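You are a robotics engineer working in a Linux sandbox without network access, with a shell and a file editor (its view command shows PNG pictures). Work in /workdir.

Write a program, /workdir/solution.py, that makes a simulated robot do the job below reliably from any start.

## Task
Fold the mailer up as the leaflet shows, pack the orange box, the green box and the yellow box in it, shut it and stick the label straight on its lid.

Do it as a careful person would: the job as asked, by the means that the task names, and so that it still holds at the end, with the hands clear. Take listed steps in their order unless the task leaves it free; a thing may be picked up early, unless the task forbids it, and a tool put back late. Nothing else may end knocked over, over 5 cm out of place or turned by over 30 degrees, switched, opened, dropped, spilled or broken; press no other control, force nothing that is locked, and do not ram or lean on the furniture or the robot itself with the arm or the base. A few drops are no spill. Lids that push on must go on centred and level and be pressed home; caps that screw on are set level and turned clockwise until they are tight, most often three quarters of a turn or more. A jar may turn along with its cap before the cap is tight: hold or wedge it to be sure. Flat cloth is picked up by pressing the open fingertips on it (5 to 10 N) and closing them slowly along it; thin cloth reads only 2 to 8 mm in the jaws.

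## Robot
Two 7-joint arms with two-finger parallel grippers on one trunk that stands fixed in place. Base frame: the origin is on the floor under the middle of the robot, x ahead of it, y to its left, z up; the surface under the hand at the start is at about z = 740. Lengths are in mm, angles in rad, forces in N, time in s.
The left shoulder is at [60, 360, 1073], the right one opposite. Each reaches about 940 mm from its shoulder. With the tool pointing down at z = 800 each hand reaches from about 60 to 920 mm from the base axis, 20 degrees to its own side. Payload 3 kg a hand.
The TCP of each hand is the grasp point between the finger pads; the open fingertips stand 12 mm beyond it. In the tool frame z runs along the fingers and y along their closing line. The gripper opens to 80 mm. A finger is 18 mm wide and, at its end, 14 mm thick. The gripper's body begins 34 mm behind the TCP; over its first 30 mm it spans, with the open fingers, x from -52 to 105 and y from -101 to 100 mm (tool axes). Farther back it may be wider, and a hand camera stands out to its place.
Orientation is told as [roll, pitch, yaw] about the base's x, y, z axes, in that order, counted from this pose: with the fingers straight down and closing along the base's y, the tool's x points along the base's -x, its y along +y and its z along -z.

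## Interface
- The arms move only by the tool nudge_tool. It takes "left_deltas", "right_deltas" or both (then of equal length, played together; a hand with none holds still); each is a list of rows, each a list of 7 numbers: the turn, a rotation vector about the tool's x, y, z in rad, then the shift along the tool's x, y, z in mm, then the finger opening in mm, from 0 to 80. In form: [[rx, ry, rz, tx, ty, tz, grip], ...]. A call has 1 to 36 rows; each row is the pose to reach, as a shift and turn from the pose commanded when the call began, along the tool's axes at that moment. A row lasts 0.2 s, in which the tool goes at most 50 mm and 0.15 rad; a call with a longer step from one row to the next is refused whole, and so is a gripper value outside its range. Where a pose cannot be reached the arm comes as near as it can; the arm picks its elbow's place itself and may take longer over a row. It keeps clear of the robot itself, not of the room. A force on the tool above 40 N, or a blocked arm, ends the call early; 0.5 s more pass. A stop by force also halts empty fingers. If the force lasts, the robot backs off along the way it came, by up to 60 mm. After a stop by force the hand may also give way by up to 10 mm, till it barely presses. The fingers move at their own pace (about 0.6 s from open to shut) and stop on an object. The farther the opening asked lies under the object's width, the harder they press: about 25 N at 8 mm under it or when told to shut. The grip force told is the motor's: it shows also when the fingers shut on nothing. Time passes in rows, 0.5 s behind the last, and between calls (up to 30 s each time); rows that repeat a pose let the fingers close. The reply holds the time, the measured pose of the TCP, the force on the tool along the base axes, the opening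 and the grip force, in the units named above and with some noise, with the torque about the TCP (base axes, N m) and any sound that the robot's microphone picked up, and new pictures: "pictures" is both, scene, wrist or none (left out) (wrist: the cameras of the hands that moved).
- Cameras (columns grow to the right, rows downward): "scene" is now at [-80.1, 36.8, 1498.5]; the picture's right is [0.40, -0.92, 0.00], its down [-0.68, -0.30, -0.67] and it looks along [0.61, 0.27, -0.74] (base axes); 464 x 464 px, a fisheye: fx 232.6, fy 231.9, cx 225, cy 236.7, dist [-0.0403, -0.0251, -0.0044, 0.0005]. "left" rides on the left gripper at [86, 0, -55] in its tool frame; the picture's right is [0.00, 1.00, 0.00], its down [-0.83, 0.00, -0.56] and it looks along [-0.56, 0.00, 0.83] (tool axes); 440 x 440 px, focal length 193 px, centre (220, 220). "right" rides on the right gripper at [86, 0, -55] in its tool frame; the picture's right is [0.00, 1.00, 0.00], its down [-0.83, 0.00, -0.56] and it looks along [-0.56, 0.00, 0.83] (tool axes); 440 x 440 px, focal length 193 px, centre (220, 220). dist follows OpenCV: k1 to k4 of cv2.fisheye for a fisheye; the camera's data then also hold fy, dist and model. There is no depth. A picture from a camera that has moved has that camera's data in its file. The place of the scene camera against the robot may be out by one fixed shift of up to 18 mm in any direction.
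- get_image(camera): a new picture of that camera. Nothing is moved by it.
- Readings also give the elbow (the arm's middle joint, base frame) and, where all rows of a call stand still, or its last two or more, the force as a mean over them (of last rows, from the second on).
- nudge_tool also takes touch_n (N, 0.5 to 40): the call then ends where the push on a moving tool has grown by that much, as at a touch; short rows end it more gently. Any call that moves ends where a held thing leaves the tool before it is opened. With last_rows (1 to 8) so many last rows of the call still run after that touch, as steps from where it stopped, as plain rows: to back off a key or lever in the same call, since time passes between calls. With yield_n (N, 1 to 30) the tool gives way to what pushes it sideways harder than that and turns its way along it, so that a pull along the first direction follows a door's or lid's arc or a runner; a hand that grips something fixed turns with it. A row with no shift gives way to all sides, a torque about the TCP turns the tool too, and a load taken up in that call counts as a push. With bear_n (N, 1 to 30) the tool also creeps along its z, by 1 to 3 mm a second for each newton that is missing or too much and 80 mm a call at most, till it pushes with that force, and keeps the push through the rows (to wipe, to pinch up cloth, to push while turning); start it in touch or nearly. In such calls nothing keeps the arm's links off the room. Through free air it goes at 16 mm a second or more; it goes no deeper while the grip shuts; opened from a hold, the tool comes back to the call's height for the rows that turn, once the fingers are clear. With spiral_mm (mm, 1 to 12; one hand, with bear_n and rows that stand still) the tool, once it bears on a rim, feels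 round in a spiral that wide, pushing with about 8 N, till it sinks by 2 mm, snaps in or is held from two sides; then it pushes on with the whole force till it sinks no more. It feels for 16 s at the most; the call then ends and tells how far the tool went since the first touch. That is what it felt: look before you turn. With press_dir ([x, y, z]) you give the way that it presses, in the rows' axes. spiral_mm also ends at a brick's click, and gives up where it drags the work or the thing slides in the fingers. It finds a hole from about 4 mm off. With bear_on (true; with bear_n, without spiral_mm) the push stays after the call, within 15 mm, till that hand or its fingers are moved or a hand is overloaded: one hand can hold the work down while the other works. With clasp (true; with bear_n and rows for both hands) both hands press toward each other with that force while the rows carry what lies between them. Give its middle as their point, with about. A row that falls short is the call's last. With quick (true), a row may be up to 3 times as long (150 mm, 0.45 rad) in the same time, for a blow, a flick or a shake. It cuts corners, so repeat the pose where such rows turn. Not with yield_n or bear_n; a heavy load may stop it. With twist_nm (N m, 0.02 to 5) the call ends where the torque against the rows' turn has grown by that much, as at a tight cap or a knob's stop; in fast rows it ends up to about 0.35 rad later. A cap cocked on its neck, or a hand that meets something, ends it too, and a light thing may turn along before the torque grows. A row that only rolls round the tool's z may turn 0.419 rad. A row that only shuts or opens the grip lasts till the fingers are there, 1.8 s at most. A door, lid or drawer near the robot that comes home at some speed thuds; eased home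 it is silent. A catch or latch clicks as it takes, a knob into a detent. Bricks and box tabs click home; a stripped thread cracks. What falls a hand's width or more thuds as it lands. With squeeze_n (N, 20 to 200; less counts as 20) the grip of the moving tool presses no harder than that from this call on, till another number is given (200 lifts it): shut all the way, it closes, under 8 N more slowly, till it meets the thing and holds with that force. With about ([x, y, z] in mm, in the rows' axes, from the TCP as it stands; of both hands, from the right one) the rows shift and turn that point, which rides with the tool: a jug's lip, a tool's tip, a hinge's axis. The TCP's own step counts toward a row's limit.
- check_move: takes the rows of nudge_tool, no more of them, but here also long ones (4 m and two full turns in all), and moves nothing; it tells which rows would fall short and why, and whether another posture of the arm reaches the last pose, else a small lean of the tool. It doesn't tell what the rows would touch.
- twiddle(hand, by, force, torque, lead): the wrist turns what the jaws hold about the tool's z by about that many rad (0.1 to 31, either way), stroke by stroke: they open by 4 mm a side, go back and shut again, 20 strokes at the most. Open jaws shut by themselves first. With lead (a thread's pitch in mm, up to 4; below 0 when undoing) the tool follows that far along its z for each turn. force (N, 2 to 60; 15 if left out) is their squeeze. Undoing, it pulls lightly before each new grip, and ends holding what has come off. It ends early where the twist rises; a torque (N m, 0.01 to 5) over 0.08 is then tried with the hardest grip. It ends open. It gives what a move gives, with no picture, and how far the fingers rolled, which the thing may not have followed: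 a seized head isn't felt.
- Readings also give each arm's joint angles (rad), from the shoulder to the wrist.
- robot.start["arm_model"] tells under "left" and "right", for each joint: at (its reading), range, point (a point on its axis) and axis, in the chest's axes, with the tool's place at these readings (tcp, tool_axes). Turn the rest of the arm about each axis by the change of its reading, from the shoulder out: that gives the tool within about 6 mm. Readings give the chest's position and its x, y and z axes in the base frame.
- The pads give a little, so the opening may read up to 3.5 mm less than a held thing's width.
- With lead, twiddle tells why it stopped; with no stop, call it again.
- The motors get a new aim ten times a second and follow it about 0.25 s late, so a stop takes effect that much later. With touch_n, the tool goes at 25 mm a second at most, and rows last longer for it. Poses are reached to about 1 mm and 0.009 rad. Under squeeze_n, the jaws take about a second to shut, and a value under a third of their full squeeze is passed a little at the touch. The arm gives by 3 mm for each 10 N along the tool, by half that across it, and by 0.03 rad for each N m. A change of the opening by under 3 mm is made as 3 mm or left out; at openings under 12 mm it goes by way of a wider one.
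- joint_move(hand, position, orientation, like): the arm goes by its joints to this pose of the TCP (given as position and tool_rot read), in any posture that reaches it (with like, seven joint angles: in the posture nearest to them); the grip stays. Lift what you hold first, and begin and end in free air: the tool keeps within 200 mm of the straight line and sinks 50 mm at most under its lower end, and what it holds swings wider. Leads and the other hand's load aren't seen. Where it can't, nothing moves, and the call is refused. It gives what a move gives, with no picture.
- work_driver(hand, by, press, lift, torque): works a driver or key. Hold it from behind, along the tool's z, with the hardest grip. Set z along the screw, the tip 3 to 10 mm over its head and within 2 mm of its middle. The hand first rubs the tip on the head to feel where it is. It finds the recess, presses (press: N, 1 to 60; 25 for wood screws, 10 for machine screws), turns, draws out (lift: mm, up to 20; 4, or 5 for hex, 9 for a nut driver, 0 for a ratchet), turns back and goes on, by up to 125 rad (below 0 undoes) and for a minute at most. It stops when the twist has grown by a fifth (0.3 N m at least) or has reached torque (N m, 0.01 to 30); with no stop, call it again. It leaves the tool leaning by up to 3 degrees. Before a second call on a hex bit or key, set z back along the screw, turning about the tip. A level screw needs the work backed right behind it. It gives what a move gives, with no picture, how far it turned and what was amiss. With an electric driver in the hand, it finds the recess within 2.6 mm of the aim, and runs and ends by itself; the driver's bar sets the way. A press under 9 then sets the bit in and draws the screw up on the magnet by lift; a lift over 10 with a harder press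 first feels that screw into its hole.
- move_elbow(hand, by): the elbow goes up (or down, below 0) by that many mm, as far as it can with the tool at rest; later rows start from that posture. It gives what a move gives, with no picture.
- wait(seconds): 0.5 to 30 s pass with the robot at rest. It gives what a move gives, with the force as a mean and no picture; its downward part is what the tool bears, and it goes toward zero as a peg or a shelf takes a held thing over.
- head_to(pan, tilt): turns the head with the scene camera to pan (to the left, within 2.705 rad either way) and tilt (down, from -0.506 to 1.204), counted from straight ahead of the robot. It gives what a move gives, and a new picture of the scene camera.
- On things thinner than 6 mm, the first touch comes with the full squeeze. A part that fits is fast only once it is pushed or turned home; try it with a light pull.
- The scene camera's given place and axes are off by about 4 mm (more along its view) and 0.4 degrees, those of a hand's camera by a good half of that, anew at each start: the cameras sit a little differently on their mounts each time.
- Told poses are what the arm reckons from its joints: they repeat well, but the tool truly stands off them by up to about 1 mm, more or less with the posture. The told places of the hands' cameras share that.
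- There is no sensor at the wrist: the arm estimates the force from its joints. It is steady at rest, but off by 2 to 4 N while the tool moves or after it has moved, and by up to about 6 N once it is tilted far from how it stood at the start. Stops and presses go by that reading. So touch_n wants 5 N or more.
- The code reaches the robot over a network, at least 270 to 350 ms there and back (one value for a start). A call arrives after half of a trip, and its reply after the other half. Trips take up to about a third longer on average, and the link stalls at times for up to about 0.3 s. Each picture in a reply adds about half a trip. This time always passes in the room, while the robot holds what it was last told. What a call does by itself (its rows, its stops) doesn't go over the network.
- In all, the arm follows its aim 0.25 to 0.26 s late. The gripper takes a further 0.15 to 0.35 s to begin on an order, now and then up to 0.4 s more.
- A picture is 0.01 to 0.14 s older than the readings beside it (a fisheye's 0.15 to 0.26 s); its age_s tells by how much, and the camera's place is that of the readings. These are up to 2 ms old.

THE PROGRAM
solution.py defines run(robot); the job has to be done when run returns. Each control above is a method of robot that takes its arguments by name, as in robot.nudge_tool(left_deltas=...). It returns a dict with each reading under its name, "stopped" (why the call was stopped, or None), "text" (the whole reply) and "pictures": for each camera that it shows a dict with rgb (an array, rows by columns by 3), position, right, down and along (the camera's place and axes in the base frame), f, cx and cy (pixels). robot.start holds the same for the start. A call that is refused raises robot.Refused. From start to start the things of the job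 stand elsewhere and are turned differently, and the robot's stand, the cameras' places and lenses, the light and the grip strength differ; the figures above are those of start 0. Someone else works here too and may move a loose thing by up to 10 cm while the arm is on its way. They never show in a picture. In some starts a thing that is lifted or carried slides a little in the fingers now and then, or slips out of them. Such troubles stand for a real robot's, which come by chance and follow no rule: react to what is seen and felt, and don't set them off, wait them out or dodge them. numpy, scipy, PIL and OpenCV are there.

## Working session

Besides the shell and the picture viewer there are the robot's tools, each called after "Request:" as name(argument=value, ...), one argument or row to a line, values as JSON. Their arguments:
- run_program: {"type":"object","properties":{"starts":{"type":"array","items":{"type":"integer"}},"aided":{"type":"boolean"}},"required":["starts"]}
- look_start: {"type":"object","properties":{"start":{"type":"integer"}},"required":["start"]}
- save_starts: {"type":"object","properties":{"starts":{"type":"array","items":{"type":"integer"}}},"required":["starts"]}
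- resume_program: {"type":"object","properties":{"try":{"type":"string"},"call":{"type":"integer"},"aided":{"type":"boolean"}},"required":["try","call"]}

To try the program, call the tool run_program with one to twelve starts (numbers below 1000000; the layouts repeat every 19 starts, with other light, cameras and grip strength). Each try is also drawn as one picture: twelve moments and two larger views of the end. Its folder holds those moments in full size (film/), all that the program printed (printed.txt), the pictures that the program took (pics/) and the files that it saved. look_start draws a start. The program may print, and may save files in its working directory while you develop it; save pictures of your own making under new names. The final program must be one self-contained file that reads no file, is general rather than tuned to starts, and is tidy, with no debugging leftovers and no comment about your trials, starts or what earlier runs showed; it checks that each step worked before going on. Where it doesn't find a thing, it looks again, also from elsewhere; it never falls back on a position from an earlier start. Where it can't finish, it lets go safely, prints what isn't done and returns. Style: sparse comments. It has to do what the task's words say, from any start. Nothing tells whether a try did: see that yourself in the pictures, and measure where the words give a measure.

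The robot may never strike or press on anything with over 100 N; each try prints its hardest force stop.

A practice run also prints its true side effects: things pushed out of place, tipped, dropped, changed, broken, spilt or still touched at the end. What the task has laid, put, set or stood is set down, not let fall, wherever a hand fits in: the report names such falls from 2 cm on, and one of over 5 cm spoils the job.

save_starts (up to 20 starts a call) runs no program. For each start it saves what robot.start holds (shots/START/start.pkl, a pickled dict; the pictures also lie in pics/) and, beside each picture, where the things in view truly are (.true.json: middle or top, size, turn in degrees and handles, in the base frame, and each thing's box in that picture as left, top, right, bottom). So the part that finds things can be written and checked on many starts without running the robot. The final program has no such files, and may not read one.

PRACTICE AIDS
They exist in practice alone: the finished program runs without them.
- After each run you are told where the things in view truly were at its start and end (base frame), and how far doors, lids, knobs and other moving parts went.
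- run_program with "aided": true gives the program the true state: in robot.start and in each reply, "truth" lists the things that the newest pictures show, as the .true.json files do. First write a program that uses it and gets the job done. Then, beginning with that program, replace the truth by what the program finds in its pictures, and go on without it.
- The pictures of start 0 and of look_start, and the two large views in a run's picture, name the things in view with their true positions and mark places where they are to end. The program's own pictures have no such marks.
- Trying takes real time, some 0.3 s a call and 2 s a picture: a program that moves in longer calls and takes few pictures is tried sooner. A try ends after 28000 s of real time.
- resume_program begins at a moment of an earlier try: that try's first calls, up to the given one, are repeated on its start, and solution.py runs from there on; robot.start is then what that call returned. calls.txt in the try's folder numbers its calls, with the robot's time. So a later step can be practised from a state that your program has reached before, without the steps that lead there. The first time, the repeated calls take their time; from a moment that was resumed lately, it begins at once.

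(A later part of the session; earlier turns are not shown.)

```bash
cd /workdir && cat src/b_pics.py src/c_find.py
```

```text
# ---- Pictures ----

# Ranges of hue and strength in the plane of log(red / green) and log(blue / green).
COLOURS = {'brown': (-80, -30, 0.17, 1.2), 'blue': (105, 160, 0.25, 9), 'orange': (-60, -15, 0.7, 9),
           'yellow': (-100, -70, 0.6, 9), 'green': (-180, -125, 0.4, 9)}


class Camera:
    """What is learnt about a camera: its white, and how far it sits off its told place."""

    def __init__(self, name, picture):
        self.name = name
        rgb = cv2.blur(picture['rgb'], (3, 3)).reshape(-1, 3) + 1.0
        rgb = rgb[(rgb[:, 1] > 80) & (rgb.max(1) < 252)]
        counts, edges, _ = np.histogram2d(*np.log(rgb[:, ::2] / rgb[:, 1:2]).T, 60, [(-0.3, 0.3)] * 2)
        peak = np.unravel_index(cv2.GaussianBlur(counts, (0, 0), 1.5).argmax(), counts.shape)
        red, blue = np.exp(edges[list(peak)] + 0.005)
        self.white, self.grey = np.float32([red, 1, blue]), np.float32(np.median(rgb[:, 1]))
        self.fix = np.zeros(7)  # shift, turn, and by how many pixels things look too fat


class View:
    def __init__(self, camera, picture, opening=None):
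        self.camera, self.picture = camera, picture
        self.centre = np.array(picture['position'], float)
        self.axes = np.array([picture[key] for key in ('right', 'down', 'along')], float)
        self.rgb = (picture['rgb'] / camera.white).astype(np.float32) + 1
        smooth = cv2.GaussianBlur(self.rgb, (0, 0), 0.7)
        red, blue = np.log(smooth[..., ::2] / smooth[..., 1:2]).transpose(2, 0, 1)
        self.hue, self.strength = np.degrees(np.arctan2(blue, red)), np.hypot(red, blue) * (smooth.max(2) > 25)
        self.maps = {name: self.tinted(*limits) for name, limits in COLOURS.items()}
        self.maps['warm'] = np.clip((self.rgb[..., 0] - self.rgb[..., 2]) / (self.rgb[..., 0] + 10), -0.05, 0.4) / 0.35
        self.maps['light'] = np.log(self.rgb.mean(2) / camera.grey)
        self.maps['dark'] = np.float32((self.maps['light'] < -0.6) & (self.strength < 0.35))
        self.clear = np.ones(self.hue.shape, np.float32)
        if opening is not None:
            self.hide_hand(opening)

    def tinted(self, first, last, weakest, strongest):
        return np.float32((self.hue > first) & (self.hue < last) & (self.strength > weakest) & (self.strength < strongest))

    def hide_hand(self, opening):
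        axes = np.array([(0, 1, 0), (-0.828, 0, -0.561), (-0.561, 0, 0.828)])
        parts = [block((-19, 19), (-150, 150), (-31, -32))]
        for inner in (opening / 2 - 2, -opening / 2 + 2):
            outer = inner + np.sign(inner or 1) * np.array([19, 32])
            parts.append(np.vstack([block((-11, 11), (inner, outer[0]), [14]), block((-12, 12), (inner, outer[1]), [-32])]))
        for part in parts:
            seen = (part - (86, 0, -55)) @ axes.T
            paint(self.clear, seen[:, :2] / seen[:, 2:] * self.picture['f'] + (self.picture['cx'], self.picture['cy']), 0)
        self.clear[-50:] = 0

    def project(self, points):
        picture, fix = self.picture, self.camera.fix
        seen = (points - self.centre) @ self.axes.T - fix[:3]
        x, y, z = np.moveaxis(seen - np.cross(np.radians(fix[3:6]), seen), -1, 0)
        if picture.get('model') == 'fisheye':
            radius = np.hypot(x, y) + 1e-9
            angle = np.arctan2(radius, z)
            scale = angle * np.polyval([*picture['dist'][::-1], 1], angle ** 2) / radius
        else:
            scale = 1 / np.maximum(z, 10)
        return np.stack([picture['cx'] + picture['f'] * x * scale,
                         picture['cy'] + picture.get('fy', picture['f']) * y * scale], -1)

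    def cover(self, bodies):
        """The mask of convex bodies."""
        mask = np.zeros(self.clear.shape, np.float32)
        for pixels in np.split(self.project(np.vstack(bodies)), np.cumsum([len(b) for b in bodies[:-1]], dtype=int)):
            paint(mask, pixels, 1)
        return mask


def paint(image, pixels, value):
    hull = cv2.convexHull(np.int32(np.round((pixels - 0.5) * 16)))
    cv2.fillConvexPoly(image, hull, value, shift=4)


def sample(image, pixels):
    grid = np.float32(pixels - 0.5).reshape(len(pixels), -1, 2)
    return cv2.remap(image, grid, None, cv2.INTER_LINEAR).reshape(pixels.shape[:-1])


def from_above(views, key, grid):
    """The mean of one map over the views, at a grid of points."""
    total, count = 0, 0
    for view in views:
        pixels = view.project(grid)
        clear = sample(view.clear, pixels)
        total, count = total + clear * sample(view.maps[key], pixels), count + clear
    return np.float32(total / np.maximum(count, 0.9))


def match(views, pattern, centre, span, yaws, cell):
    """Where a pattern of (map, weight, points) fits best on the table: the pose and its score."""
    reach = int(max(np.hypot(*points[:, :2].T).max() for _, _, points in pattern) / cell) + 2
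    xs, ys = (middle + cell * np.arange(-(half // cell) - reach, half // cell + reach + 1)
              for middle, half in zip(centre, span))
    layers = []
    for key, weight, points in pattern:
        for z in np.unique(points[:, 2]):
            seen = from_above(views, key, np.stack(np.meshgrid(xs, ys, TABLE + z, indexing='ij'), -1)[:, :, 0])
            layers.append((seen, weight / len(points), points[points[:, 2] == z]))
    best = None, -np.inf
    for yaw in yaws:
        scores = 0
        for seen, weight, points in layers:
            kernel = np.zeros((2 * reach + 1,) * 2, np.float32)
            np.add.at(kernel, tuple(np.round(points @ turn(UP, -yaw) / cell + reach).astype(int).T[:2]), weight)
            scores = scores + cv2.matchTemplate(seen, kernel, cv2.TM_CCORR)
        i, j = np.unravel_index(scores.argmax(), scores.shape)
        if scores[i, j] > best[1]:
            best = dict(x=xs[i + reach], y=ys[j + reach], z=TABLE, yaw=float(yaw)), scores[i, j]
    return best


def contour(view, bodies):
    """Points along the silhouette, as mixes of the bodies' corners, and their outward normals."""
    pixels = view.project(np.vstack(bodies))
    mixes, normals, first = [], [], 0
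    for body in bodies:
        hull = first + cv2.convexHull(np.float32(pixels[first:first + len(body)]), returnPoints=False).ravel()
        first += len(body)
        for i, j in zip(hull, np.roll(hull, -1)):
            along = pixels[j] - pixels[i]
            length = np.linalg.norm(along)
            count = min(int(length / 3), 100)
            for share in (np.arange(count) + 0.5) / max(count, 1):
                mix = np.zeros(len(pixels))
                mix[i], mix[j] = 1 - share, share
                mixes.append(mix)
                normals.append((along[1] / length, -along[0] / length))
    return np.reshape(mixes, (-1, len(pixels))), np.reshape(normals, (-1, 2))


def edges(view, key, bodies, reach):
    """Where one map falls off near the silhouette: the mixes, the normals and the pixels found."""
    mixes, normals = contour(view, bodies)
    if not len(mixes):
        return mixes, normals, normals
    pixels = view.project(mixes @ np.vstack(bodies))
    steps = np.arange(-reach - 1.5, reach + 1.6, 0.5)
    probes = pixels[:, None] + steps[:, None] * normals[:, None]
    profile = sample(cv2.GaussianBlur(view.maps[key], (0, 0), 0.8), probes)
    fall = profile[:, :-4] - profile[:, 4:]
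    peak = (fall * (1 - 0.3 * (steps[2:-2] / reach) ** 2))[:, 1:-1].argmax(1) + 1
    before, top, after = (fall[np.arange(len(fall)), peak + i] for i in (-1, 0, 1))
    offset = steps[peak + 2] + 0.25 * np.clip((before - after) / np.minimum(before + after - 2 * top, -1e-6), -2, 2)
    good = (top > 0.3) & (sample(view.clear, probes).min(1) > 0.99)
    good &= sample(view.cover(bodies), probes[:, steps > 1.9]).max(1) < 0.5
    return mixes[good], normals[good], (pixels + offset[:, None] * normals)[good]


def fit(views, key, shape, state, doubts, reaches=(8, 5, 3, 2, 2), calibrate=False):
    """Fits the silhouette of shape(state) to the views; doubts gives the free values and their spreads."""
    cameras = list({view.camera: None for view in views}) if calibrate else []
    names, state = list(doubts), dict(state)
    values = np.concatenate([[state[name] for name in names]] + [camera.fix for camera in cameras])
    prior, spread = values.copy(), list(doubts.values())
    for camera in cameras:
        spread += [10, 10, 10, 0.4, 0.4, 0.4, 0.5] if camera.name == 'scene' else [2, 2, 2.5, 0.25, 0.25, 0.25, 0.5]
    spread = np.array(spread, float)

    def adopt(values):
        state.update(zip(names, values))
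        for camera, fix in zip(cameras, np.reshape(values[len(names):], (-1, 7))):
            camera.fix = fix.copy()
        return shape(state)

    def misses(values):
        corners = np.vstack(adopt(values))
        return np.concatenate([((view.project(mixes @ corners) - found) * normals).sum(1) + view.camera.fix[6]
                               for view, (mixes, normals, found) in zip(views, seen)])

    for reach in reaches:
        seen = [edges(view, key, adopt(values), reach) for view in views]
        miss = misses(values)
        slopes = np.array([(misses(values + step) - miss) * 100 for step in np.diag(spread / 100)]).T
        move = np.zeros(len(values))
        for _ in range(4):
            weights = 0.5 / (1 + ((miss + slopes @ move) / (0.3 * reach)) ** 2) ** 2
            weighted = slopes.T * weights
            move = -np.linalg.solve(weighted @ slopes + np.eye(len(values)), weighted @ miss + (values - prior) / spread)
        values = values + move * spread
    adopt(values)
    return state


def overlap(views, key, bodies, excused=None):
    """How well the bodies and the colour near them cover each other, from 0 to 1; in one place any colour will do."""
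    both = either = 0
    for view in views:
        mask = view.cover(bodies)
        colour = view.maps[key] * cv2.dilate(mask, np.ones((25, 25), np.uint8))
        if excused is not None:
            colour = np.maximum(colour, mask * view.cover([excused]))
        both, either = both + (mask * colour * view.clear).sum(), either + (np.maximum(mask, colour) * view.clear).sum()
    return both / max(either, 1)


# ---- Finding things ----

BOXES = {'orange': (78, 46), 'green': (64, 42), 'yellow': (56, 36)}
BOARD = block((-65, 65), (-140, 140), (0, 8))
LABEL = block((-57, 57), (-38, 38), [0])


def best_angle(views, state, crease):
    """The angle of one crease that explains the brown best; the present one unless another is clearly better."""
    weights = [(2 * view.maps['brown'] - 1) * view.clear for view in views]

    def score(angle):
        bodies = mailer_bodies({**state, crease: angle})
        return sum((view.cover(bodies) * weight).sum() for view, weight in zip(views, weights))

    other = max(range(-30, 125, 6), key=lambda angle: score(angle) - 0.5 * abs(angle - state[crease]))
    return float(other) if score(other) > score(state[crease]) + 60 else state[crease]


def find_mailer(views, state, moved=(), span=None):
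    """The mailer near a guess, with the creases that may have moved; with a span it is sought that far off."""
    state = dict(state)
    if span:
        points = local(surface(mailer_bodies(state)), state) * (0.96, 0.96, 1)
        points[:, 2] = np.round(points[:, 2] / 25) * 25
        yaws = state['yaw'] + np.arange(-60, 61, 5)
        state.update(match(views, [('brown', 1, points)], (state['x'], state['y']), span, yaws, 8)[0])
    doubts = {'x': 20, 'y': 20, 'yaw': 5}
    doubts.update({name: 8 if name in moved else 2 for name in PANELS if name in moved or state.get(name)})
    state = fit(views, 'warm', mailer_bodies, state, doubts, (12, 8, 5))
    for _ in range(3):
        before = dict(state)
        for crease in moved:
            state[crease] = best_angle(views, state, crease)
        settled = state == before
        state = fit(views, 'warm', mailer_bodies, state, doubts, (5, 3, 2, 2))
        if settled:
            break
    # Boxes and label are not brown.
    contents = block((-58, 58), (-45, 45), [77]) if state['lid'] > 60 else block((-58, 58), (-90, 90), (3, 20))
    return state if overlap(views, 'brown', mailer_bodies(state), place(contents, state)) > 0.9 else None


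def find_table(views, mailer):
    """A frame on the table's near edge, at y = 0."""
    xs, ys = np.arange(mailer['x'] - 350, mailer['x'], 1.0), np.arange(-400.0, 401, 8)
    grid = block(xs, ys, [TABLE]).reshape(len(xs), len(ys), 3)
    # The head sees roughly where the top begins; only the hands see its edge without the face below it.
    top = from_above([view for view in views if view.camera.name == 'scene'], 'light', grid + (10, 0, 0)) > -0.35
    rise = 0
    for view in views:
        if view.camera.name != 'scene':
            pixels = view.project(grid)
            light, clear = sample(view.maps['light'], pixels), sample(view.clear * (1 - view.maps['brown']), pixels)
            rise = rise + np.clip(light[6:] - light[:-6], 0, 0.3) * (clear[6:] * clear[:-6] > 0.99) * top[6:]
    best = None, 0.05 * len(ys)
    for yaw in np.arange(-8, 8.1, 0.5):
        votes = sum(np.roll(column, round(y * sin(yaw))) for column, y in zip(rise.T, ys))
        votes = np.convolve(votes, np.ones(5) / 5, 'same')
        if votes.max() > best[1]:
            best = dict(x=xs[votes.argmax() + 3], y=0.0, z=TABLE, yaw=yaw), votes.max()
    return best[0]


def seek(views, pattern, table, yaws, cell):
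    """Matches a pattern anywhere on the table."""
    return match(views, pattern, (table['x'] + 260, 0), (230, 640), yaws, cell)


def find_board(views, table):
    pose, score = seek(views, [('blue', 1, ring(52, 128, 8)), ('blue', -1, ring(80, 155, 8))], table, range(0, 180, 6), 8)
    if score > 0.3:
        return fit(views, 'blue', lambda state: [place(BOARD, state)], pose, dict(x=10, y=10, yaw=4))


def find_feeder(views, table):
    """The label's frame on the feeder, x away from its free end."""
    body = np.vstack([patch(-25, 78, y, y + 6, 72) for y in (-53, 47)] + [patch(66, 78, -45, 45, 72)])
    pattern = [('dark', 1, body), ('dark', 0.5, patch(-20, 70, -45, 45, 20)), ('dark', -1, patch(-20, 48, -28, 28, 75)),
               ('dark', -0.3, ring(100, 100, 75))]
    pose, score = seek(views, pattern, table, range(-60, 61, 6), 6)
    if score > 0.5:
        return dict(pose, z=TABLE + 75.5)


def label_map(view):
    view.maps['label'] = 2.5 * np.clip(cv2.morphologyEx(view.maps['light'], cv2.MORPH_CLOSE, np.ones((9, 9))), -0.3, 0.5)


def find_label(views, guess):
    for view in views:
        label_map(view)
    pose = fit(views, 'label', lambda state: [place(LABEL, state)], guess, dict(x=15, y=15, yaw=8), (14, 10, 6, 3, 2, 2))
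    seen = sum(len(edges(view, 'label', [place(LABEL, pose)], 1.5)[0]) for view in views)
    if seen > 0.5 * sum(len(contour(view, [place(LABEL, pose)])[0]) for view in views):
        return pose


def box_body(name, pose):
    length, width = BOXES[name]
    return place(block((-length / 2, length / 2), (-width / 2, width / 2), (0, 16)), pose)


def vivid(view, name):
    """A box's colour where it is too bright to be card in shadow."""
    return view.maps[name] * (view.rgb.max(2) > 0.4 * view.camera.grey)


def find_box(view, name, guess, board, span=(140, 140)):
    """A box in a close view, within a span of a guess."""
    length, width = BOXES[name]
    first, last = COLOURS[name][:2]
    tint = view.tinted(first - 8, last + 8, 0.2, 9)
    near = view.cover([place(block((-span[0], span[0]), (-span[1], span[1]), (0, 24)), guess)]) * view.clear
    count, parts = cv2.connectedComponents(np.uint8(cv2.dilate(tint * near, np.ones((3, 3)))))
    sizes = np.bincount(parts.ravel(), (vivid(view, name) * near).ravel(), count)
    pattern = [('box', 1, patch(-length / 2, length / 2, -width / 2, width / 2, 16, 3))]
    for part in np.argsort(-sizes)[:min(3, (sizes > 40).sum())]:
        view.maps['box'] = np.zeros_like(tint)
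        paint(view.maps['box'], np.argwhere((parts == part) & (tint > 0))[:, ::-1] + 0.5, 1)
        pose = match([view], pattern, (guess['x'], guess['y']), [max(span)] * 2, range(0, 180, 6), 3)[0]
        if (abs(local((pose['x'], pose['y'], 0), board)[:2]) < (65, 140)).all():
            pose['z'] += 8
        pose = fit([view], 'box', lambda state: [box_body(name, state)], pose, dict(x=10, y=10, yaw=10), (10, 8, 5, 3, 2))
        if overlap([view], 'box', [box_body(name, pose)]) > 0.55:
            return pose


def packed(views, name, mailer):
    inside = place(block((-58, 58), (-90, 90), (3, 20)), mailer)
    return sum((vivid(view, name) * view.cover([inside]) * view.clear).sum() for view in views) > 20
```

```bash
cd /workdir && cat build.py dev.py sm.sh lt.sh; cat x_latch.py; cat x1.py; ls
```

```text
"""build.py [stop=N] [from=RUN:STEP] [x=extra.py] | final"""
import sys,glob,pickle,zlib,base64
s=''.join(open(f).read() for f in sorted(glob.glob('/workdir/src/*.py')))
A=dict(a.split('=') for a in sys.argv[1:] if '=' in a)
if 'final' not in sys.argv:
    d=open('/workdir/dev.py').read()
    if 'stop' in A: d=d.replace('STOP = None','STOP = '+A['stop'])
    if 'dense' in A: d=d.replace('DENSE = ()','DENSE = '+repr(A['dense'].split(',')))
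    if 'from' in A:
        run,i=A['from'].split(':'); run=glob.glob(f'/workdir/runs/{run}*')[0]; st=pickle.load(open(run+'/states.pkl','rb'))[int(i)]
        d=d.replace('STATE = None','STATE = '+repr(base64.b64encode(zlib.compress(pickle.dumps(st))).decode())); print('resume',run.split('/')[-1],'call',st['n'],st['name'])
    s+=d
    if 'x' in A: s+=open(A['x']).read()
open('/workdir/solution.py','w').write(s); compile(s,'s','exec')


# ======== DEV ========
import pickle, time, traceback, base64, zlib
STATE = None
STOP = None
DENSE = ()
SHORT = {'front': 'F', 'back': 'B', 'lid': 'lid', 'tuck': 'tuck', **{(k, s): n + v for s, n in ((1, 'l'), (-1, 'r')) for k, v in {'front ear': 'FE', 'back ear': 'BE', 'wing': 'W', 'outer': 'O', 'top': 'T', 'inner': 'I'}.items()}}
LONG = {'mailer front wall': 'front', 'mailer back wall': 'back', 'mailer lid': 'lid', 'mailer tuck flap': 'tuck', **{f'mailer {HANDS[s]} {a}': (k, s) for s in HANDS for a, k in {'front ear': 'front ear', 'back ear': 'back ear', 'lid wing': 'wing', 'outer wall': 'outer', 'wall top': 'top', 'inner wall': 'inner'}.items()}}
QR = np.array([[-2.86, -1.73, -2.86, 0.1, -2.86, -0.58, -3.65], [2.86, 1.73, 2.86, 3.04, 2.86, 3.12, 2.08]])
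def L(*a):
    with open('log.txt', 'a') as f: print(*a, file=f)
def truth_of(reply):
    T = {}
    for t in reply.get('truth') or []:
        if t['name'] in LONG: T[LONG[t['name']]] = t['now']
        elif t['name'] == 'mailer': T.update(x=t['centre'][0], y=t['centre'][1], yaw=(t['yaw'] + 180) % 180 - 90, tilt=t['tilt'], zz=t['centre'][2])
        else: T[t['name']] = t
    return T
def fmt(p): return '(%.1f,%.1f,%.1f)' % (p['x'], p['y'], p['yaw']) if p and 'x' in p else str(None)
class Proxy:
    def __init__(s, r, n=0): s.r, s.n, s.Refused, s.start, s.job, s.last, s.T = r, n, r.Refused, r.start, None, r.start, {}
    def __getattr__(s, name):
        f = getattr(s.r, name)
        def call(**k):
            where = [fr for fr in traceback.extract_stack() if fr.name not in ('move', 'both', 'go', 'fly', 'call', 'peek', 'wait', '<lambda>')][-1]
            dense = name == 'nudge_tool' and 'pictures' not in k and any(fr.name in DENSE for fr in traceback.extract_stack())
            if dense: k['pictures'] = 'both'
            try: rep = f(**k)
            except s.Refused as e:
                L('   REFUSED', where.name, e); raise
            s.n += 1; s.last = rep if rep['pictures'] else s.last; s.T.update(truth_of(rep))
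            msg = ''
            for side, h in HANDS.items():
                if h + '_deltas' in k:
                    o, ax, _ = s.job.arms.aim[side]; want = o + ax @ np.array(k[h + '_deltas'][-1][3:6])
                    e = (np.array(rep[h + '_position']) - want) @ turn(UP, s.job.mailer['yaw'])
                    msg += ' %s[%d] e=%s w=%.1f' % (h[0], len(k[h + '_deltas']), ','.join('%.1f' % v for v in e), rep[h + '_width'])
                q = np.array(rep[h + '_joint angles']); mg = np.minimum(q - QR[0], QR[1] - q)
                if h + '_deltas' in k and mg.min() < 0.15 or k.get('hand') == h: msg += ' %sq=%s' % (h[0], ','.join('%.1f' % v for v in q))
                F = np.array(rep[h + '_ft_force']) @ turn(UP, s.job.mailer['yaw'])
                if np.abs(F).max() > 4: msg += ' %sF=%s' % (h[0], ','.join('%.0f' % v for v in F))
            odd = [l for l in rep['text'].split('\n') if any(w in l for w in ('reach', 'heard', 'short', 'itself', 'near'))]
            L(s.n, 't=%.0f' % rep['clock'], '%s:%d' % (where.name, where.lineno), msg, 'STOP ' + rep['stopped'][:90] if rep['stopped'] else '', *[l[:200] for l in odd])
            if dense:
                T = truth_of(rep); L('        T', fmt(T), 'tilt', T.get('tilt'), *['%s=%.0f' % (n, T[k]) for k, n in SHORT.items() if abs(T.get(k, 0)) > 2.5])
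            return rep
        return call
def pack_pics(views):
    return [(v.camera.name, {**v.picture, 'rgb': cv2.imencode('.png', v.picture['rgb'])[1]}, v.opening) for v in views]
_vinit = View.__init__
def vinit(s, c, p, opening=None): _vinit(s, c, p, opening); s.opening = opening
View.__init__ = vinit
PX = None
def record(kind, views, *args):
    with open('looks.pkl', 'ab') as f:
        pickle.dump(dict(kind=kind, n=PX.n, pics=pack_pics(views), args=args, truth=truth_of(PX.last), cams={n: dict(c.__dict__) for n, c in PX.job.cameras.items()}), f)
_fm, _fl, _fb, _pk = find_mailer, find_label, find_box, packed
def find_mailer(views, state, moved=(), span=None):
    t = time.process_time(); out = _fm(views, state, moved, span); record('mailer', views, dict(state), list(moved), span, out); T = truth_of(PX.last)
    if out: L('   SEEN', fmt(out), 'true', fmt(T), 'tilt', T.get('tilt'), 'ov=%.2f' % overlap(views, 'brown', mailer_bodies(out)), *['%s=%.0f/%s' % (n, out[k], '%.0f' % T[k] if k in T else '?') for k, n in SHORT.items() if abs(out[k]) > 2.5 or abs(T.get(k, 0)) > 2.5], 'cpu %.1f' % (time.process_time() - t))
    else: L('   NOT SEEN span', span, 'true', fmt(T), *['%s=%.0f' % (n, T[k]) for k, n in SHORT.items() if abs(T.get(k, 0)) > 2.5])
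    return out
def tt(name):
    t = truth_of(PX.last).get(name); return t and (t['centre'], t['yaw'], t['tilt'])
def find_label(views, guess):
    out = _fl(views, guess); record('label', views, dict(guess), out); L('   LABEL', fmt(out), 'true', tt('label')); return out
def find_box(view, name, guess, board, *a):
    out = _fb(view, name, guess, board, *a); record('box', [view], name, dict(guess), board, a, out); L('   BOX', name, fmt(out), 'true', tt(name + ' box')); return out
def packed(views, name, mailer):
    out = _pk(views, name, mailer); record('packed', views, name, dict(mailer), out); t = tt(name + ' box')
    L('   PACKED', name, out, t and (local(t[0], mailer).round(), t[1] - round(mailer['yaw']), t[2])); return out
_bp = Job.best_place
def best_place(s, rooms, depths):
    g, gap = _bp(s, rooms, depths); L('   ROOM', rooms[0], 'now %.0f' % s.gaps(rooms[0], s.mailer)[0], 'best', fmt(g), '%.0f' % gap); return g, gap
Job.best_place = best_place
_att = Job.withdraw
def withdraw(s):
    import sys
    L('   WITHDRAW', str(sys.exc_info()[1])[:60], *[f'{fr.name}:{fr.lineno}' for fr in traceback.extract_tb(sys.exc_info()[2])]); _att(s)
Job.withdraw = withdraw
def run(robot):
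    global PX
    st = pickle.loads(zlib.decompress(base64.b64decode(STATE))) if STATE else None
    PX = px = Proxy(robot, st['n'] if st else 0)
    if st: px.start = dict(robot.start, pictures={})
    job = px.job = Job(px)
    if st:
        job.__dict__.update(st['job'])
        for n, d in st['cams'].items(): job.cameras[n] = Camera.__new__(Camera); job.cameras[n].__dict__.update(d)
        if st['boxes']: job.look()
    steps = job.steps(); states = {}
    for i, (name, step) in enumerate(steps):
        if st and i < st['i']: continue
        states[i] = dict(i=i, name=name, n=px.n, boxes=name.startswith('pack'), job={k: pickle.loads(pickle.dumps(v)) for k, v in job.__dict__.items() if k not in ('robot', 'arms', 'cameras', 'views')}, cams={n: dict(c.__dict__) for n, c in job.cameras.items()})
        pickle.dump(states, open('states.pkl', 'wb'))
        if i == STOP: print('stopped before', name); return
        L('==', i, name, 'call', px.n)
        try: step()
        except Trouble as trouble:
            job.withdraw(); print(f'Stopped in {i} {name}: {trouble}'); L('FAILED', name, trouble); return
        except Exception:
            L('FAILED', traceback.format_exc()); raise
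        if i == 0: L('   table', fmt(job.table), 'board', fmt(job.board), 'label', fmt(job.label), *[(n, c.fix.round(1)) for n, c in job.cameras.items()])
    L('DONE'); print('done')
#!/bin/bash
# summary of runs: ./sm.sh 059
for d in /workdir/runs/$1*; do echo "### $(basename $d)"; grep -E "^==|SEEN|ROOM|STOP|FAILED|WITHDRAW|REFUSED|reach|PACKED|DONE|LABEL|table|Error" $d/log.txt | grep -v "feel_table" | cut -c1-${2:-200}; done
#!/bin/bash
d=$(ls -d /workdir/runs/* | tail -1); sed 's/ (.*tilt / tilt/; s/ t=[0-9]* [a-z_]*:/:/; s/[lr]FE=[0-9]* //g; s/rW=[-0-9]*//' $d/log.txt | awk '/^ +T/ {print; next} {printf "%s |", $0}' | sed 's/  */ /g' | cut -c1-${1:-260}

def run(robot):
    global PX, DENSE
    st = pickle.loads(zlib.decompress(base64.b64decode(STATE)))
    PX = px = Proxy(robot, N0); px.start = dict(robot.start, pictures={})
    job = px.job = Job(px); job.__dict__.update(st['job']); job.mailer.update(POSE)
    DENSE = ('trial',)
    side, x = SIDE, -5 if SIDE > 0 else -25
    def palm(z, tilt=0, grip=0, pitch=0, pivot=-14, dy=0):
        return at(turn((0, 1, 0), pitch) @ hand(180, -90 * side, tilt), (x, side * (95 + dy), z - 34 - pivot), grip, (0, 0, pivot))
    trial(job, side, palm)
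N0, POSE, SIDE = 126, dict(x=475.4, y=55.9, yaw=-0.2), 1
def trial(job, side, palm):
    job.let_go(-1)
    job.fly({-1: [behind_lid(68, 130), behind_lid(68)]})
    job.go(-1, behind_lid(80), behind_lid(91), step=5)
    job.go(side, palm(82), palm(82, 0, 14), palm(82, 0, 14), palm(82, 0, 14))
    for tilt in (9, 12, 15):
        job.go(side, palm(82, tilt, 14), palm(82, tilt, 14), swing=0.05)
        r = job.go(side, palm(67, tilt, 14), palm(67, tilt, 14), step=1.6)
        if 'click' in r['text']: break
        job.go(side, palm(80, tilt, 14), step=3)
build.py
dev.py
dl.py
exp.py
exp_a.py
exp_b.py
feas.py
feas2.py
kin.py
last.sh
lay.py
lg.sh
lib0.py
lk.py
looks.pkl
lt.sh
lv.sh
mk.sh
mklay.py
mock.py
mock2.py
mont.py
ovl.py
pics
runs
sdf.py
shots
sm.sh
solution.py
src
st.py
start0
summ.py
summ2.py
sweep.py
t.sh
t1.py
t2.py
t_a.py
t_b.py
t_c.py
t_d.py
t_e.py
t_f.py
t_g.py
t_h.py
t_i.py
tv.py
v
vis.py
x.py
x1.py
x_latch.py
```

```bash
cd /workdir && grep -n "q=" runs/068_start5*/log.txt | cut -c1-170 | tail -24; echo; grep -n "q=" runs/068_start4*/log.txt | cut -c1-170 | tail -12; cat kin.py | head -40
```

```text
134:106 t=392 stand_walls:957  l[22] e=0.5,0.1,0.0 w=0.0 lq=-1.7,-0.5,1.8,2.9,1.6,1.5,0.2 rF=-5,-2,33 
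140:112 t=411 raise_elbow:566  lq=-0.3,-0.5,0.6,2.7,0.6,0.9,-1.7  left hand out of reach, approached as far as the arm can: row 1
156:124 t=446 raise_elbow:566  lq=-2.3,0.5,2.6,2.7,-0.0,0.8,-1.2  left hand out of reach, approached as far as the arm can: row 1
164:130 t=468 raise_elbow:566  lq=-2.4,0.5,2.6,2.7,-0.0,0.8,-1.3  left hand out of reach, approached as far as the arm can: row 1
169:134 t=477 skim:700  l[4] e=0.2,0.6,0.0 w=0.0 lq=-2.3,-0.4,2.7,2.7,1.1,0.2,-2.2 rF=-2,-3,30 
207:166 t=589 raise_elbow:566  lq=-0.6,-0.3,0.6,2.5,0.5,0.9,-1.8  left hand out of reach, approached as far as the arm can: row 1
236:194 t=676 raise_elbow:566  lq=-0.5,-0.3,0.6,2.5,0.5,0.9,-1.8  left hand out of reach, approached as far as the arm can: row 1
255:205 t=709 raise_elbow:566  lq=-0.6,-0.3,0.6,2.5,0.5,0.9,-1.8  left hand out of reach, approached as far as the arm can: row 1
256:206 t=710 raise_elbow:566  rq=1.5,-0.1,-1.0,2.4,0.1,0.7,-1.1  right hand out of reach, approached as far as the arm can: row 1
275:217 t=746 raise_elbow:566  lq=-0.5,-0.3,0.6,2.5,0.5,0.9,-1.8  left hand out of reach, approached as far as the arm can: row 1
276:218 t=747 raise_elbow:566  rq=2.5,0.2,-2.0,2.3,0.5,0.8,-1.4  right hand out of reach, approached as far as the arm can: row 1
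290:225 t=766 pack:1093  r[18] e=-4.1,-60.1,64.7 w=0.0 rq=2.9,-0.8,-2.0,2.1,-0.9,0.9,1.4 STOP stopped in row 13 (right hand): the held thing left the tool; the commanded 
292:226 t=770 withdraw:715  r[13] e=0.2,-0.2,-0.4 w=0.0 rq=2.7,-0.7,-1.8,2.1,-0.8,1.1,1.3 
294:228 t=776 raise_elbow:566  lq=-0.5,-0.3,0.6,2.5,0.5,0.9,-1.8  left hand out of reach, approached as far as the arm can: row 1
295:229 t=778 raise_elbow:566  rq=1.9,-0.3,-1.4,2.4,-0.2,0.8,-0.9 
303:233 t=792 box_view:1050  r[14] e=-0.3,-0.1,-0.2 w=52.1 rq=2.7,-0.6,-2.2,2.5,-1.8,0.6,2.0 
305:234 t=794 box_view:1050  r[3] e=0.2,0.1,-0.0 w=52.1 rq=2.7,-0.8,-2.0,2.5,-1.8,0.8,2.0 
307:235 t=798 pick:1080  r[12] e=0.7,-0.7,0.1 w=35.3 rq=2.6,-1.1,-2.0,2.5,-2.0,1.1,2.0 
309:237 t=803 pack:1093  r[13] e=-0.5,-4.2,62.2 w=35.3 rq=2.9,-1.5,-1.6,1.9,-1.5,1.6,1.6  right hand out of reach, approached as far as the arm can: row 10 (row 10: joint
311:238 t=807 withdraw:715  r[13] e=0.1,-0.9,-0.9 w=49.3 rq=2.9,-1.3,-1.5,1.8,-1.3,1.6,1.6 
313:240 t=813 raise_elbow:566  lq=-0.5,-0.3,0.6,2.5,0.5,0.9,-1.8  left hand out of reach, approached as far as the arm can: row 1
314:241 t=814 raise_elbow:566  rq=2.0,-0.9,-1.4,2.3,-0.8,1.0,-0.5 
329:249 t=834 raise_elbow:566  lq=-0.5,-0.3,0.6,2.5,0.5,0.9,-1.8  left hand out of reach, approached as far as the arm can: row 1
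330:250 t=837 raise_elbow:566  rq=1.4,-0.1,-0.9,2.4,0.1,0.7,-1.2  right hand out of reach, approached as far as the arm can: row 1

357:277 t=1002 raise_elbow:566  rq=2.4,0.3,-2.2,2.4,0.6,0.9,-1.7  right hand out of reach, approached as far as the arm can: row 1
373:290 t=1053 raise_elbow:566  rq=2.4,0.3,-2.1,2.4,0.6,0.9,-1.7  right hand out of reach, approached as far as the arm can: row 1
390:302 t=1095 press:677  r[8] e=1.2,0.7,0.0 w=0.0 rq=2.8,-1.0,-2.1,1.9,-0.2,1.0,-1.9 rF=-5,-1,-2 
391:303 t=1097 press:678  r[5] e=0.7,-0.7,1.6 w=0.0 rq=2.8,-1.0,-2.1,1.9,-0.2,1.0,-1.9 
395:307 t=1114 stick_label:1191  r[22] e=0.0,-0.6,-0.1 w=0.0 rq=2.8,-0.9,-2.0,2.0,-1.0,0.9,1.2 rF=-5,-0,0 
396:308 t=1117 stick_label:1194  r[7] e=0.5,0.3,-0.6 w=0.0 rq=2.8,-0.9,-2.1,2.0,-1.0,0.9,1.2 
397:309 t=1119 stick_label:1194  r[7] e=0.3,0.4,-0.5 w=0.0 rq=2.8,-1.0,-2.0,1.9,-1.1,1.0,1.3 
399:311 t=1124 stick_label:1194  r[7] e=0.2,0.2,0.2 w=0.0 rq=2.8,-1.0,-2.0,2.0,-1.1,1.0,1.3 
401:313 t=1129 stick_label:1194  r[7] e=-0.7,-0.1,0.5 w=0.0 rq=2.8,-0.9,-2.0,2.1,-1.1,0.9,1.4 
403:315 t=1133 stick_label:1194  r[7] e=-0.4,0.3,-0.0 w=0.0 rq=2.8,-0.9,-2.0,2.2,-1.1,0.9,1.4 
406:317 t=1140 raise_elbow:566  lq=1.2,-0.3,-0.9,2.5,-0.0,0.8,-1.3  left hand out of reach, approached as far as the arm can: row 1
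407:318 t=1142 raise_elbow:566  rq=1.7,-0.6,-1.3,2.4,-0.6,0.9,-0.9 
"""offline model: arms, hands, mailer"""
import numpy as np, pickle, cv2
from scipy.spatial.transform import Rotation as Rot
from scipy.spatial import ConvexHull
from lib0 import rot, R0
np.set_printoptions(precision=2, suppress=True, linewidth=200)
AM = pickle.load(open('/workdir/shots/0/start.pkl','rb'))['arm_model']
CH = np.array([0,0,1073.])
def rv(a,t):
    K=np.array([[0,-a[2],a[1]],[a[2],0,-a[0]],[-a[1],a[0],0]]); return np.eye(3)+np.sin(t)*K+(1-np.cos(t))*K@K
class Arm:
    def __init__(s,h):
        m=AM[h]; s.h=h; s.at=np.array(m['at']); s.rng=np.array(m['range']); s.pt=np.array(m['point'])+CH
        s.ax=np.array(m['axis']); s.ax/=np.linalg.norm(s.ax,axis=1)[:,None]; s.tcp=np.array(m['tcp'])+CH; s.R=np.array(m['tool_axes']).T
    def fk(s,q):
        R=np.eye(3); t=np.zeros(3); P=[];A=[]
        for i in range(7):
            P.append(R@s.pt[i]+t); A.append(R@s.ax[i])
            Q=rv(s.ax[i],q[i]-s.at[i]); t=t+R@(s.pt[i]-Q@s.pt[i]); R=R@Q
        return R@s.tcp+t,R@s.R,np.array(P),np.array(A)
    def ik(s,p,R,q=None,it=60):
        q=(s.at if q is None else q).copy(); mid=s.rng.mean(1); half=(s.rng[:,1]-s.rng[:,0])/2
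        for k in range(it):
            p1,R1,P,A=s.fk(q)
            e=np.r_[(p-p1)/300,Rot.from_matrix(R@R1.T).as_rotvec()]
            J=np.vstack([np.cross(A,p1-P).T/300,A.T])
            u=(q-mid)/half; g=-u**7*0.3-0.01*u
            if k>it-12: g*=0
            Jp=J.T@np.linalg.inv(J@J.T+1e-4*np.eye(6))
            dq=Jp@e+(np.eye(7)-Jp@J)@g
            dq*=min(1,0.3/(np.abs(dq).max()+1e-9))
            q=np.clip(q+dq,s.rng[:,0],s.rng[:,1])
        p1,R1,P,A=s.fk(q)
        err=np.linalg.norm(p-p1)+300*np.linalg.norm(Rot.from_matrix(R@R1.T).as_rotvec())
        return q,err,np.minimum(q-s.rng[:,0],s.rng[:,1]-q)
    def follow(s,p,R,q=None,n=8):
        q=s.at if q is None else q
        p0,Ra,_,_=s.fk(q); r=Rot.from_matrix(Ra.T@R).as_rotvec()
        n=max(1,int(max(np.linalg.norm(r)/0.3,np.linalg.norm(p-p0)/100)))
        for k in range(1,n+1): q,err,mg=s.ik(p0+(p-p0)*k/n,Ra@Rot.from_rotvec(r*k/n).as_matrix(),q,it=60 if k==n else 20)
```

```bash
cd /workdir && awk '/== 7/,0' runs/068_start3*/log.txt | cut -c1-220 | head -60
```

```text
== 7 stand the walls upright call 103
   ROOM left ears now -9 best (495.1,5.0,0.0) -7
104 t=381 press:677  r[7] e=-0.3,-1.5,0.4 w=79.7 
105 t=384 press:678  r[10] e=-0.4,-0.1,9.6 w=79.6 rF=-8,-2,26 
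106 t=391 stand_walls:956  l[27] e=-0.0,0.0,-0.1 w=0.0 rF=-9,-1,26 
107 t=396 stand_walls:957  l[22] e=-0.7,-0.0,0.3 w=0.0 rF=-8,-1,26 
108 t=400 push_wing:924  l[12] e=0.9,1.1,0.0 w=0.0 rF=-8,-1,26 
109 t=403 push_wing:925  l[8] e=-0.6,-1.4,0.8 w=0.0 rF=-8,-1,26 
110 t=406 push_wing:926  l[6] e=-0.7,-1.7,0.8 w=0.0 rF=-8,-1,26 
111 t=407 let_go:696  r[5] e=0.2,0.4,-0.1 w=79.7 
112 t=415 overview:731  l[28] e=0.7,0.5,-0.8 w=79.6 r[28] e=-0.2,0.2,0.0 w=79.7 
113 t=416 raise_elbow:566  rq=0.9,-0.1,-0.6,2.4,0.2,0.8,-1.4  right hand out of reach, approached as far as the arm can: row 1
   SEEN (503.9,3.3,-1.3) true (504.0,4.0,-1.0) tilt 0 ov=0.96 F=93/? B=85/? lFE=93/93 lBE=86/84 rFE=90/90 rBE=90/87 rW=30/31 cpu 1.0
== 8 fold and lock the left wall call 113
   ROOM left wall now -12 best (405.1,240.0,0.0) 5
114 t=421 make_room:806  l[9] e=-1.6,0.6,-0.5 w=36.2 r[9] e=-0.3,0.0,-1.0 w=79.7 
115 t=425 make_room:807  l[9] e=0.3,0.3,0.2 w=2.7 
116 t=432 make_room:808  l[33] e=-0.5,-4.6,1.3 w=7.0 lq=-0.1,0.1,0.3,3.0,-0.3,0.1,-1.1 lF=-1,-15,8 
117 t=436 make_room:810  l[11] e=-0.6,0.0,0.3 w=29.5 lq=-0.2,-0.8,0.5,2.9,0.4,1.0,-1.6 
118 t=440 overview:731  l[12] e=-0.4,0.4,-0.7 w=79.7 r[12] e=0.2,0.2,0.3 w=79.7 
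   SEEN (403.2,231.4,-2.5) true (403.0,232.0,-2.0) tilt 0 ov=0.96 F=91/? B=75/? lFE=93/92 lBE=86/83 rFE=90/90 rBE=90/86 rW=29/31 cpu 0.6
119 t=443 press:677  r[7] e=0.8,0.6,-0.4 w=79.7 
120 t=446 press:678  r[9] e=1.5,0.6,9.6 w=79.9 rF=-6,2,20 
121 t=448 roll_wall:994  l[3] e=-0.4,0.1,0.8 w=0.0 rF=-6,2,20 
122 t=450 skim:700  l[4] e=1.2,0.0,21.6 w=9.2 STOP stopped in row 4 (left hand): the force on the tool passed its limit at 40 N (the readings
   WITHDRAW stopped in row 4 (left hand): the force on the tool passed i attempt:1216 <lambda>:1259 fold_wall:973 roll_wall:995 skim:700 fly:659 both:652 move:555
123 t=453 withdraw:715  l[13] e=0.3,-0.3,0.5 w=23.0 
124 t=457 withdraw:715  r[13] e=-0.6,-0.3,-1.2 w=79.7 
125 t=459 overview:731  l[5] e=0.6,0.7,0.0 w=79.9 r[5] e=-0.3,-0.4,-0.3 w=79.7 
   SEEN (404.9,229.3,-2.9) true (405.0,231.0,-3.0) tilt 0 ov=0.96 F=91/? B=76/? lFE=91/92 lBE=84/83 lT=-33/? lI=34/-0 rFE=90/90 rBE=90/86 rW=29/31 cpu 2.7
   ROOM left wall now -8 best (405.1,240.0,0.0) 5
126 t=466 make_room:806  l[9] e=-0.9,-1.4,1.0 w=36.5 lq=-0.3,-0.2,0.7,3.0,0.4,0.3,-1.6 r[9] e=0.1,0.1,-0.5 w=79.7 
127 t=469 make_room:807  l[10] e=0.2,0.9,-0.2 w=2.3 lq=-0.5,0.1,0.6,3.0,-0.6,0.1,-0.9 
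128 t=470 make_room:808  l[2] e=0.4,0.3,-0.1 w=2.3 lq=-0.5,0.1,0.6,3.0,-0.6,0.1,-0.9 
129 t=475 make_room:810  l[11] e=-0.9,1.8,-0.5 w=30.4 lq=-0.4,-0.9,0.7,2.9,0.6,1.1,-1.8 
130 t=477 overview:731  l[7] e=1.1,0.1,-0.1 w=79.9 r[7] e=0.5,0.2,-0.4 w=79.7 
   SEEN (406.6,240.8,0.2) true (407.0,242.0,0.0) tilt 0 ov=0.96 F=91/? B=76/? lFE=91/92 lBE=84/83 lT=-33/? lI=34/-0 rFE=90/90 rBE=90/86 rW=30/31 cpu 0.4
131 t=480 press:677  r[7] e=1.0,-0.0,0.2 w=79.7 
132 t=483 press:678  r[9] e=0.7,-0.4,9.4 w=79.9 rF=-4,-3,21 
133 t=485 roll_wall:994  l[4] e=-0.9,0.1,0.4 w=0.0 rF=-4,-4,21 
134 t=486 skim:700  l[4] e=-1.2,0.1,0.1 w=0.0 rF=-4,-3,21 
135 t=488 skim:701  l[5] e=0.7,0.2,0.0 w=0.0 rF=-4,-3,21 
136 t=492 roll_wall:996  l[13] e=1.4,5.8,1.3 w=0.0 lF=0,16,-0 rF=-4,-7,22 
137 t=497 roll_wall:997  l[20] e=1.6,3.3,2.2 w=0.0 lF=2,5,5 rF=-4,-8,23 
138 t=498 roll_wall:999  l[24] e=7.9,48.0,-16.9 w=9.9 STOP stopped in row 5 (left hand): the force on the tool passed its limit at 48 N (the readings
   WITHDRAW stopped in row 5 (left hand): the force on the tool passed i attempt:1216 <lambda>:1259 fold_wall:973 roll_wall:999 go:655 both:652 move:555
139 t=502 withdraw:715  l[13] e=-0.9,-0.7,0.8 w=23.9 
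140 t=506 withdraw:715  r[13] e=-0.9,-0.3,-0.8 w=79.7 
141 t=508 overview:731  l[6] e=0.4,0.1,0.1 w=79.7 r[6] e=-0.6,-0.2,-1.3 w=79.7 
142 t=511 raise_elbow:566  lq=-2.8,0.5,2.5,2.7,-0.1,0.9,-1.8  left hand out of reach, approached as far as the arm can: row 1
   SEEN (407.8,239.4,-0.1) true (408.0,240.0,0.0) tilt 0 ov=0.97 F=91/? B=76/? lFE=90/92 lBE=83/83 lO=4/? lT=-35/? lI=64/34 rFE=90/90 rBE=90/86 rW=30/31 cpu 3.6
   ROOM left wall now 6 best (405.1,240.0,0.0) 5
143 t=518 press:677  r[7] e=0.8,-0.0,-0.2 w=79.7 rF=-1,-0,-5 
144 t=520 press:678  r[9] e=1.4,0.7,9.7 w=79.7 rF=-5,-2,19 
145 t=522 roll_wall:994  l[4] e=-0.9,0.2,1.3 w=0.0 rF=-6,-2,20 
146 t=524 skim:700  l[4] e=-1.7,0.4,0.2 w=0.0 rF=-6,-2,20 
147 t=526 skim:701  l[5] e=1.0,0.4,0.5 w=0.0 rF=-4,-1,18 
148 t=530 roll_wall:996  l[13] e=-0.5,3.0,0.9 w=0.0 lF=-2,5,-0 rF=-4,-2,19 
149 t=535 roll_wall:997  l[20] e=0.7,1.2,0.9 w=0.0 rF=-4,-1,19 
150 t=540 roll_wall:999  l[24] e=0.8,1.0,1.5 w=0.0 rF=-3,-1,17 
```

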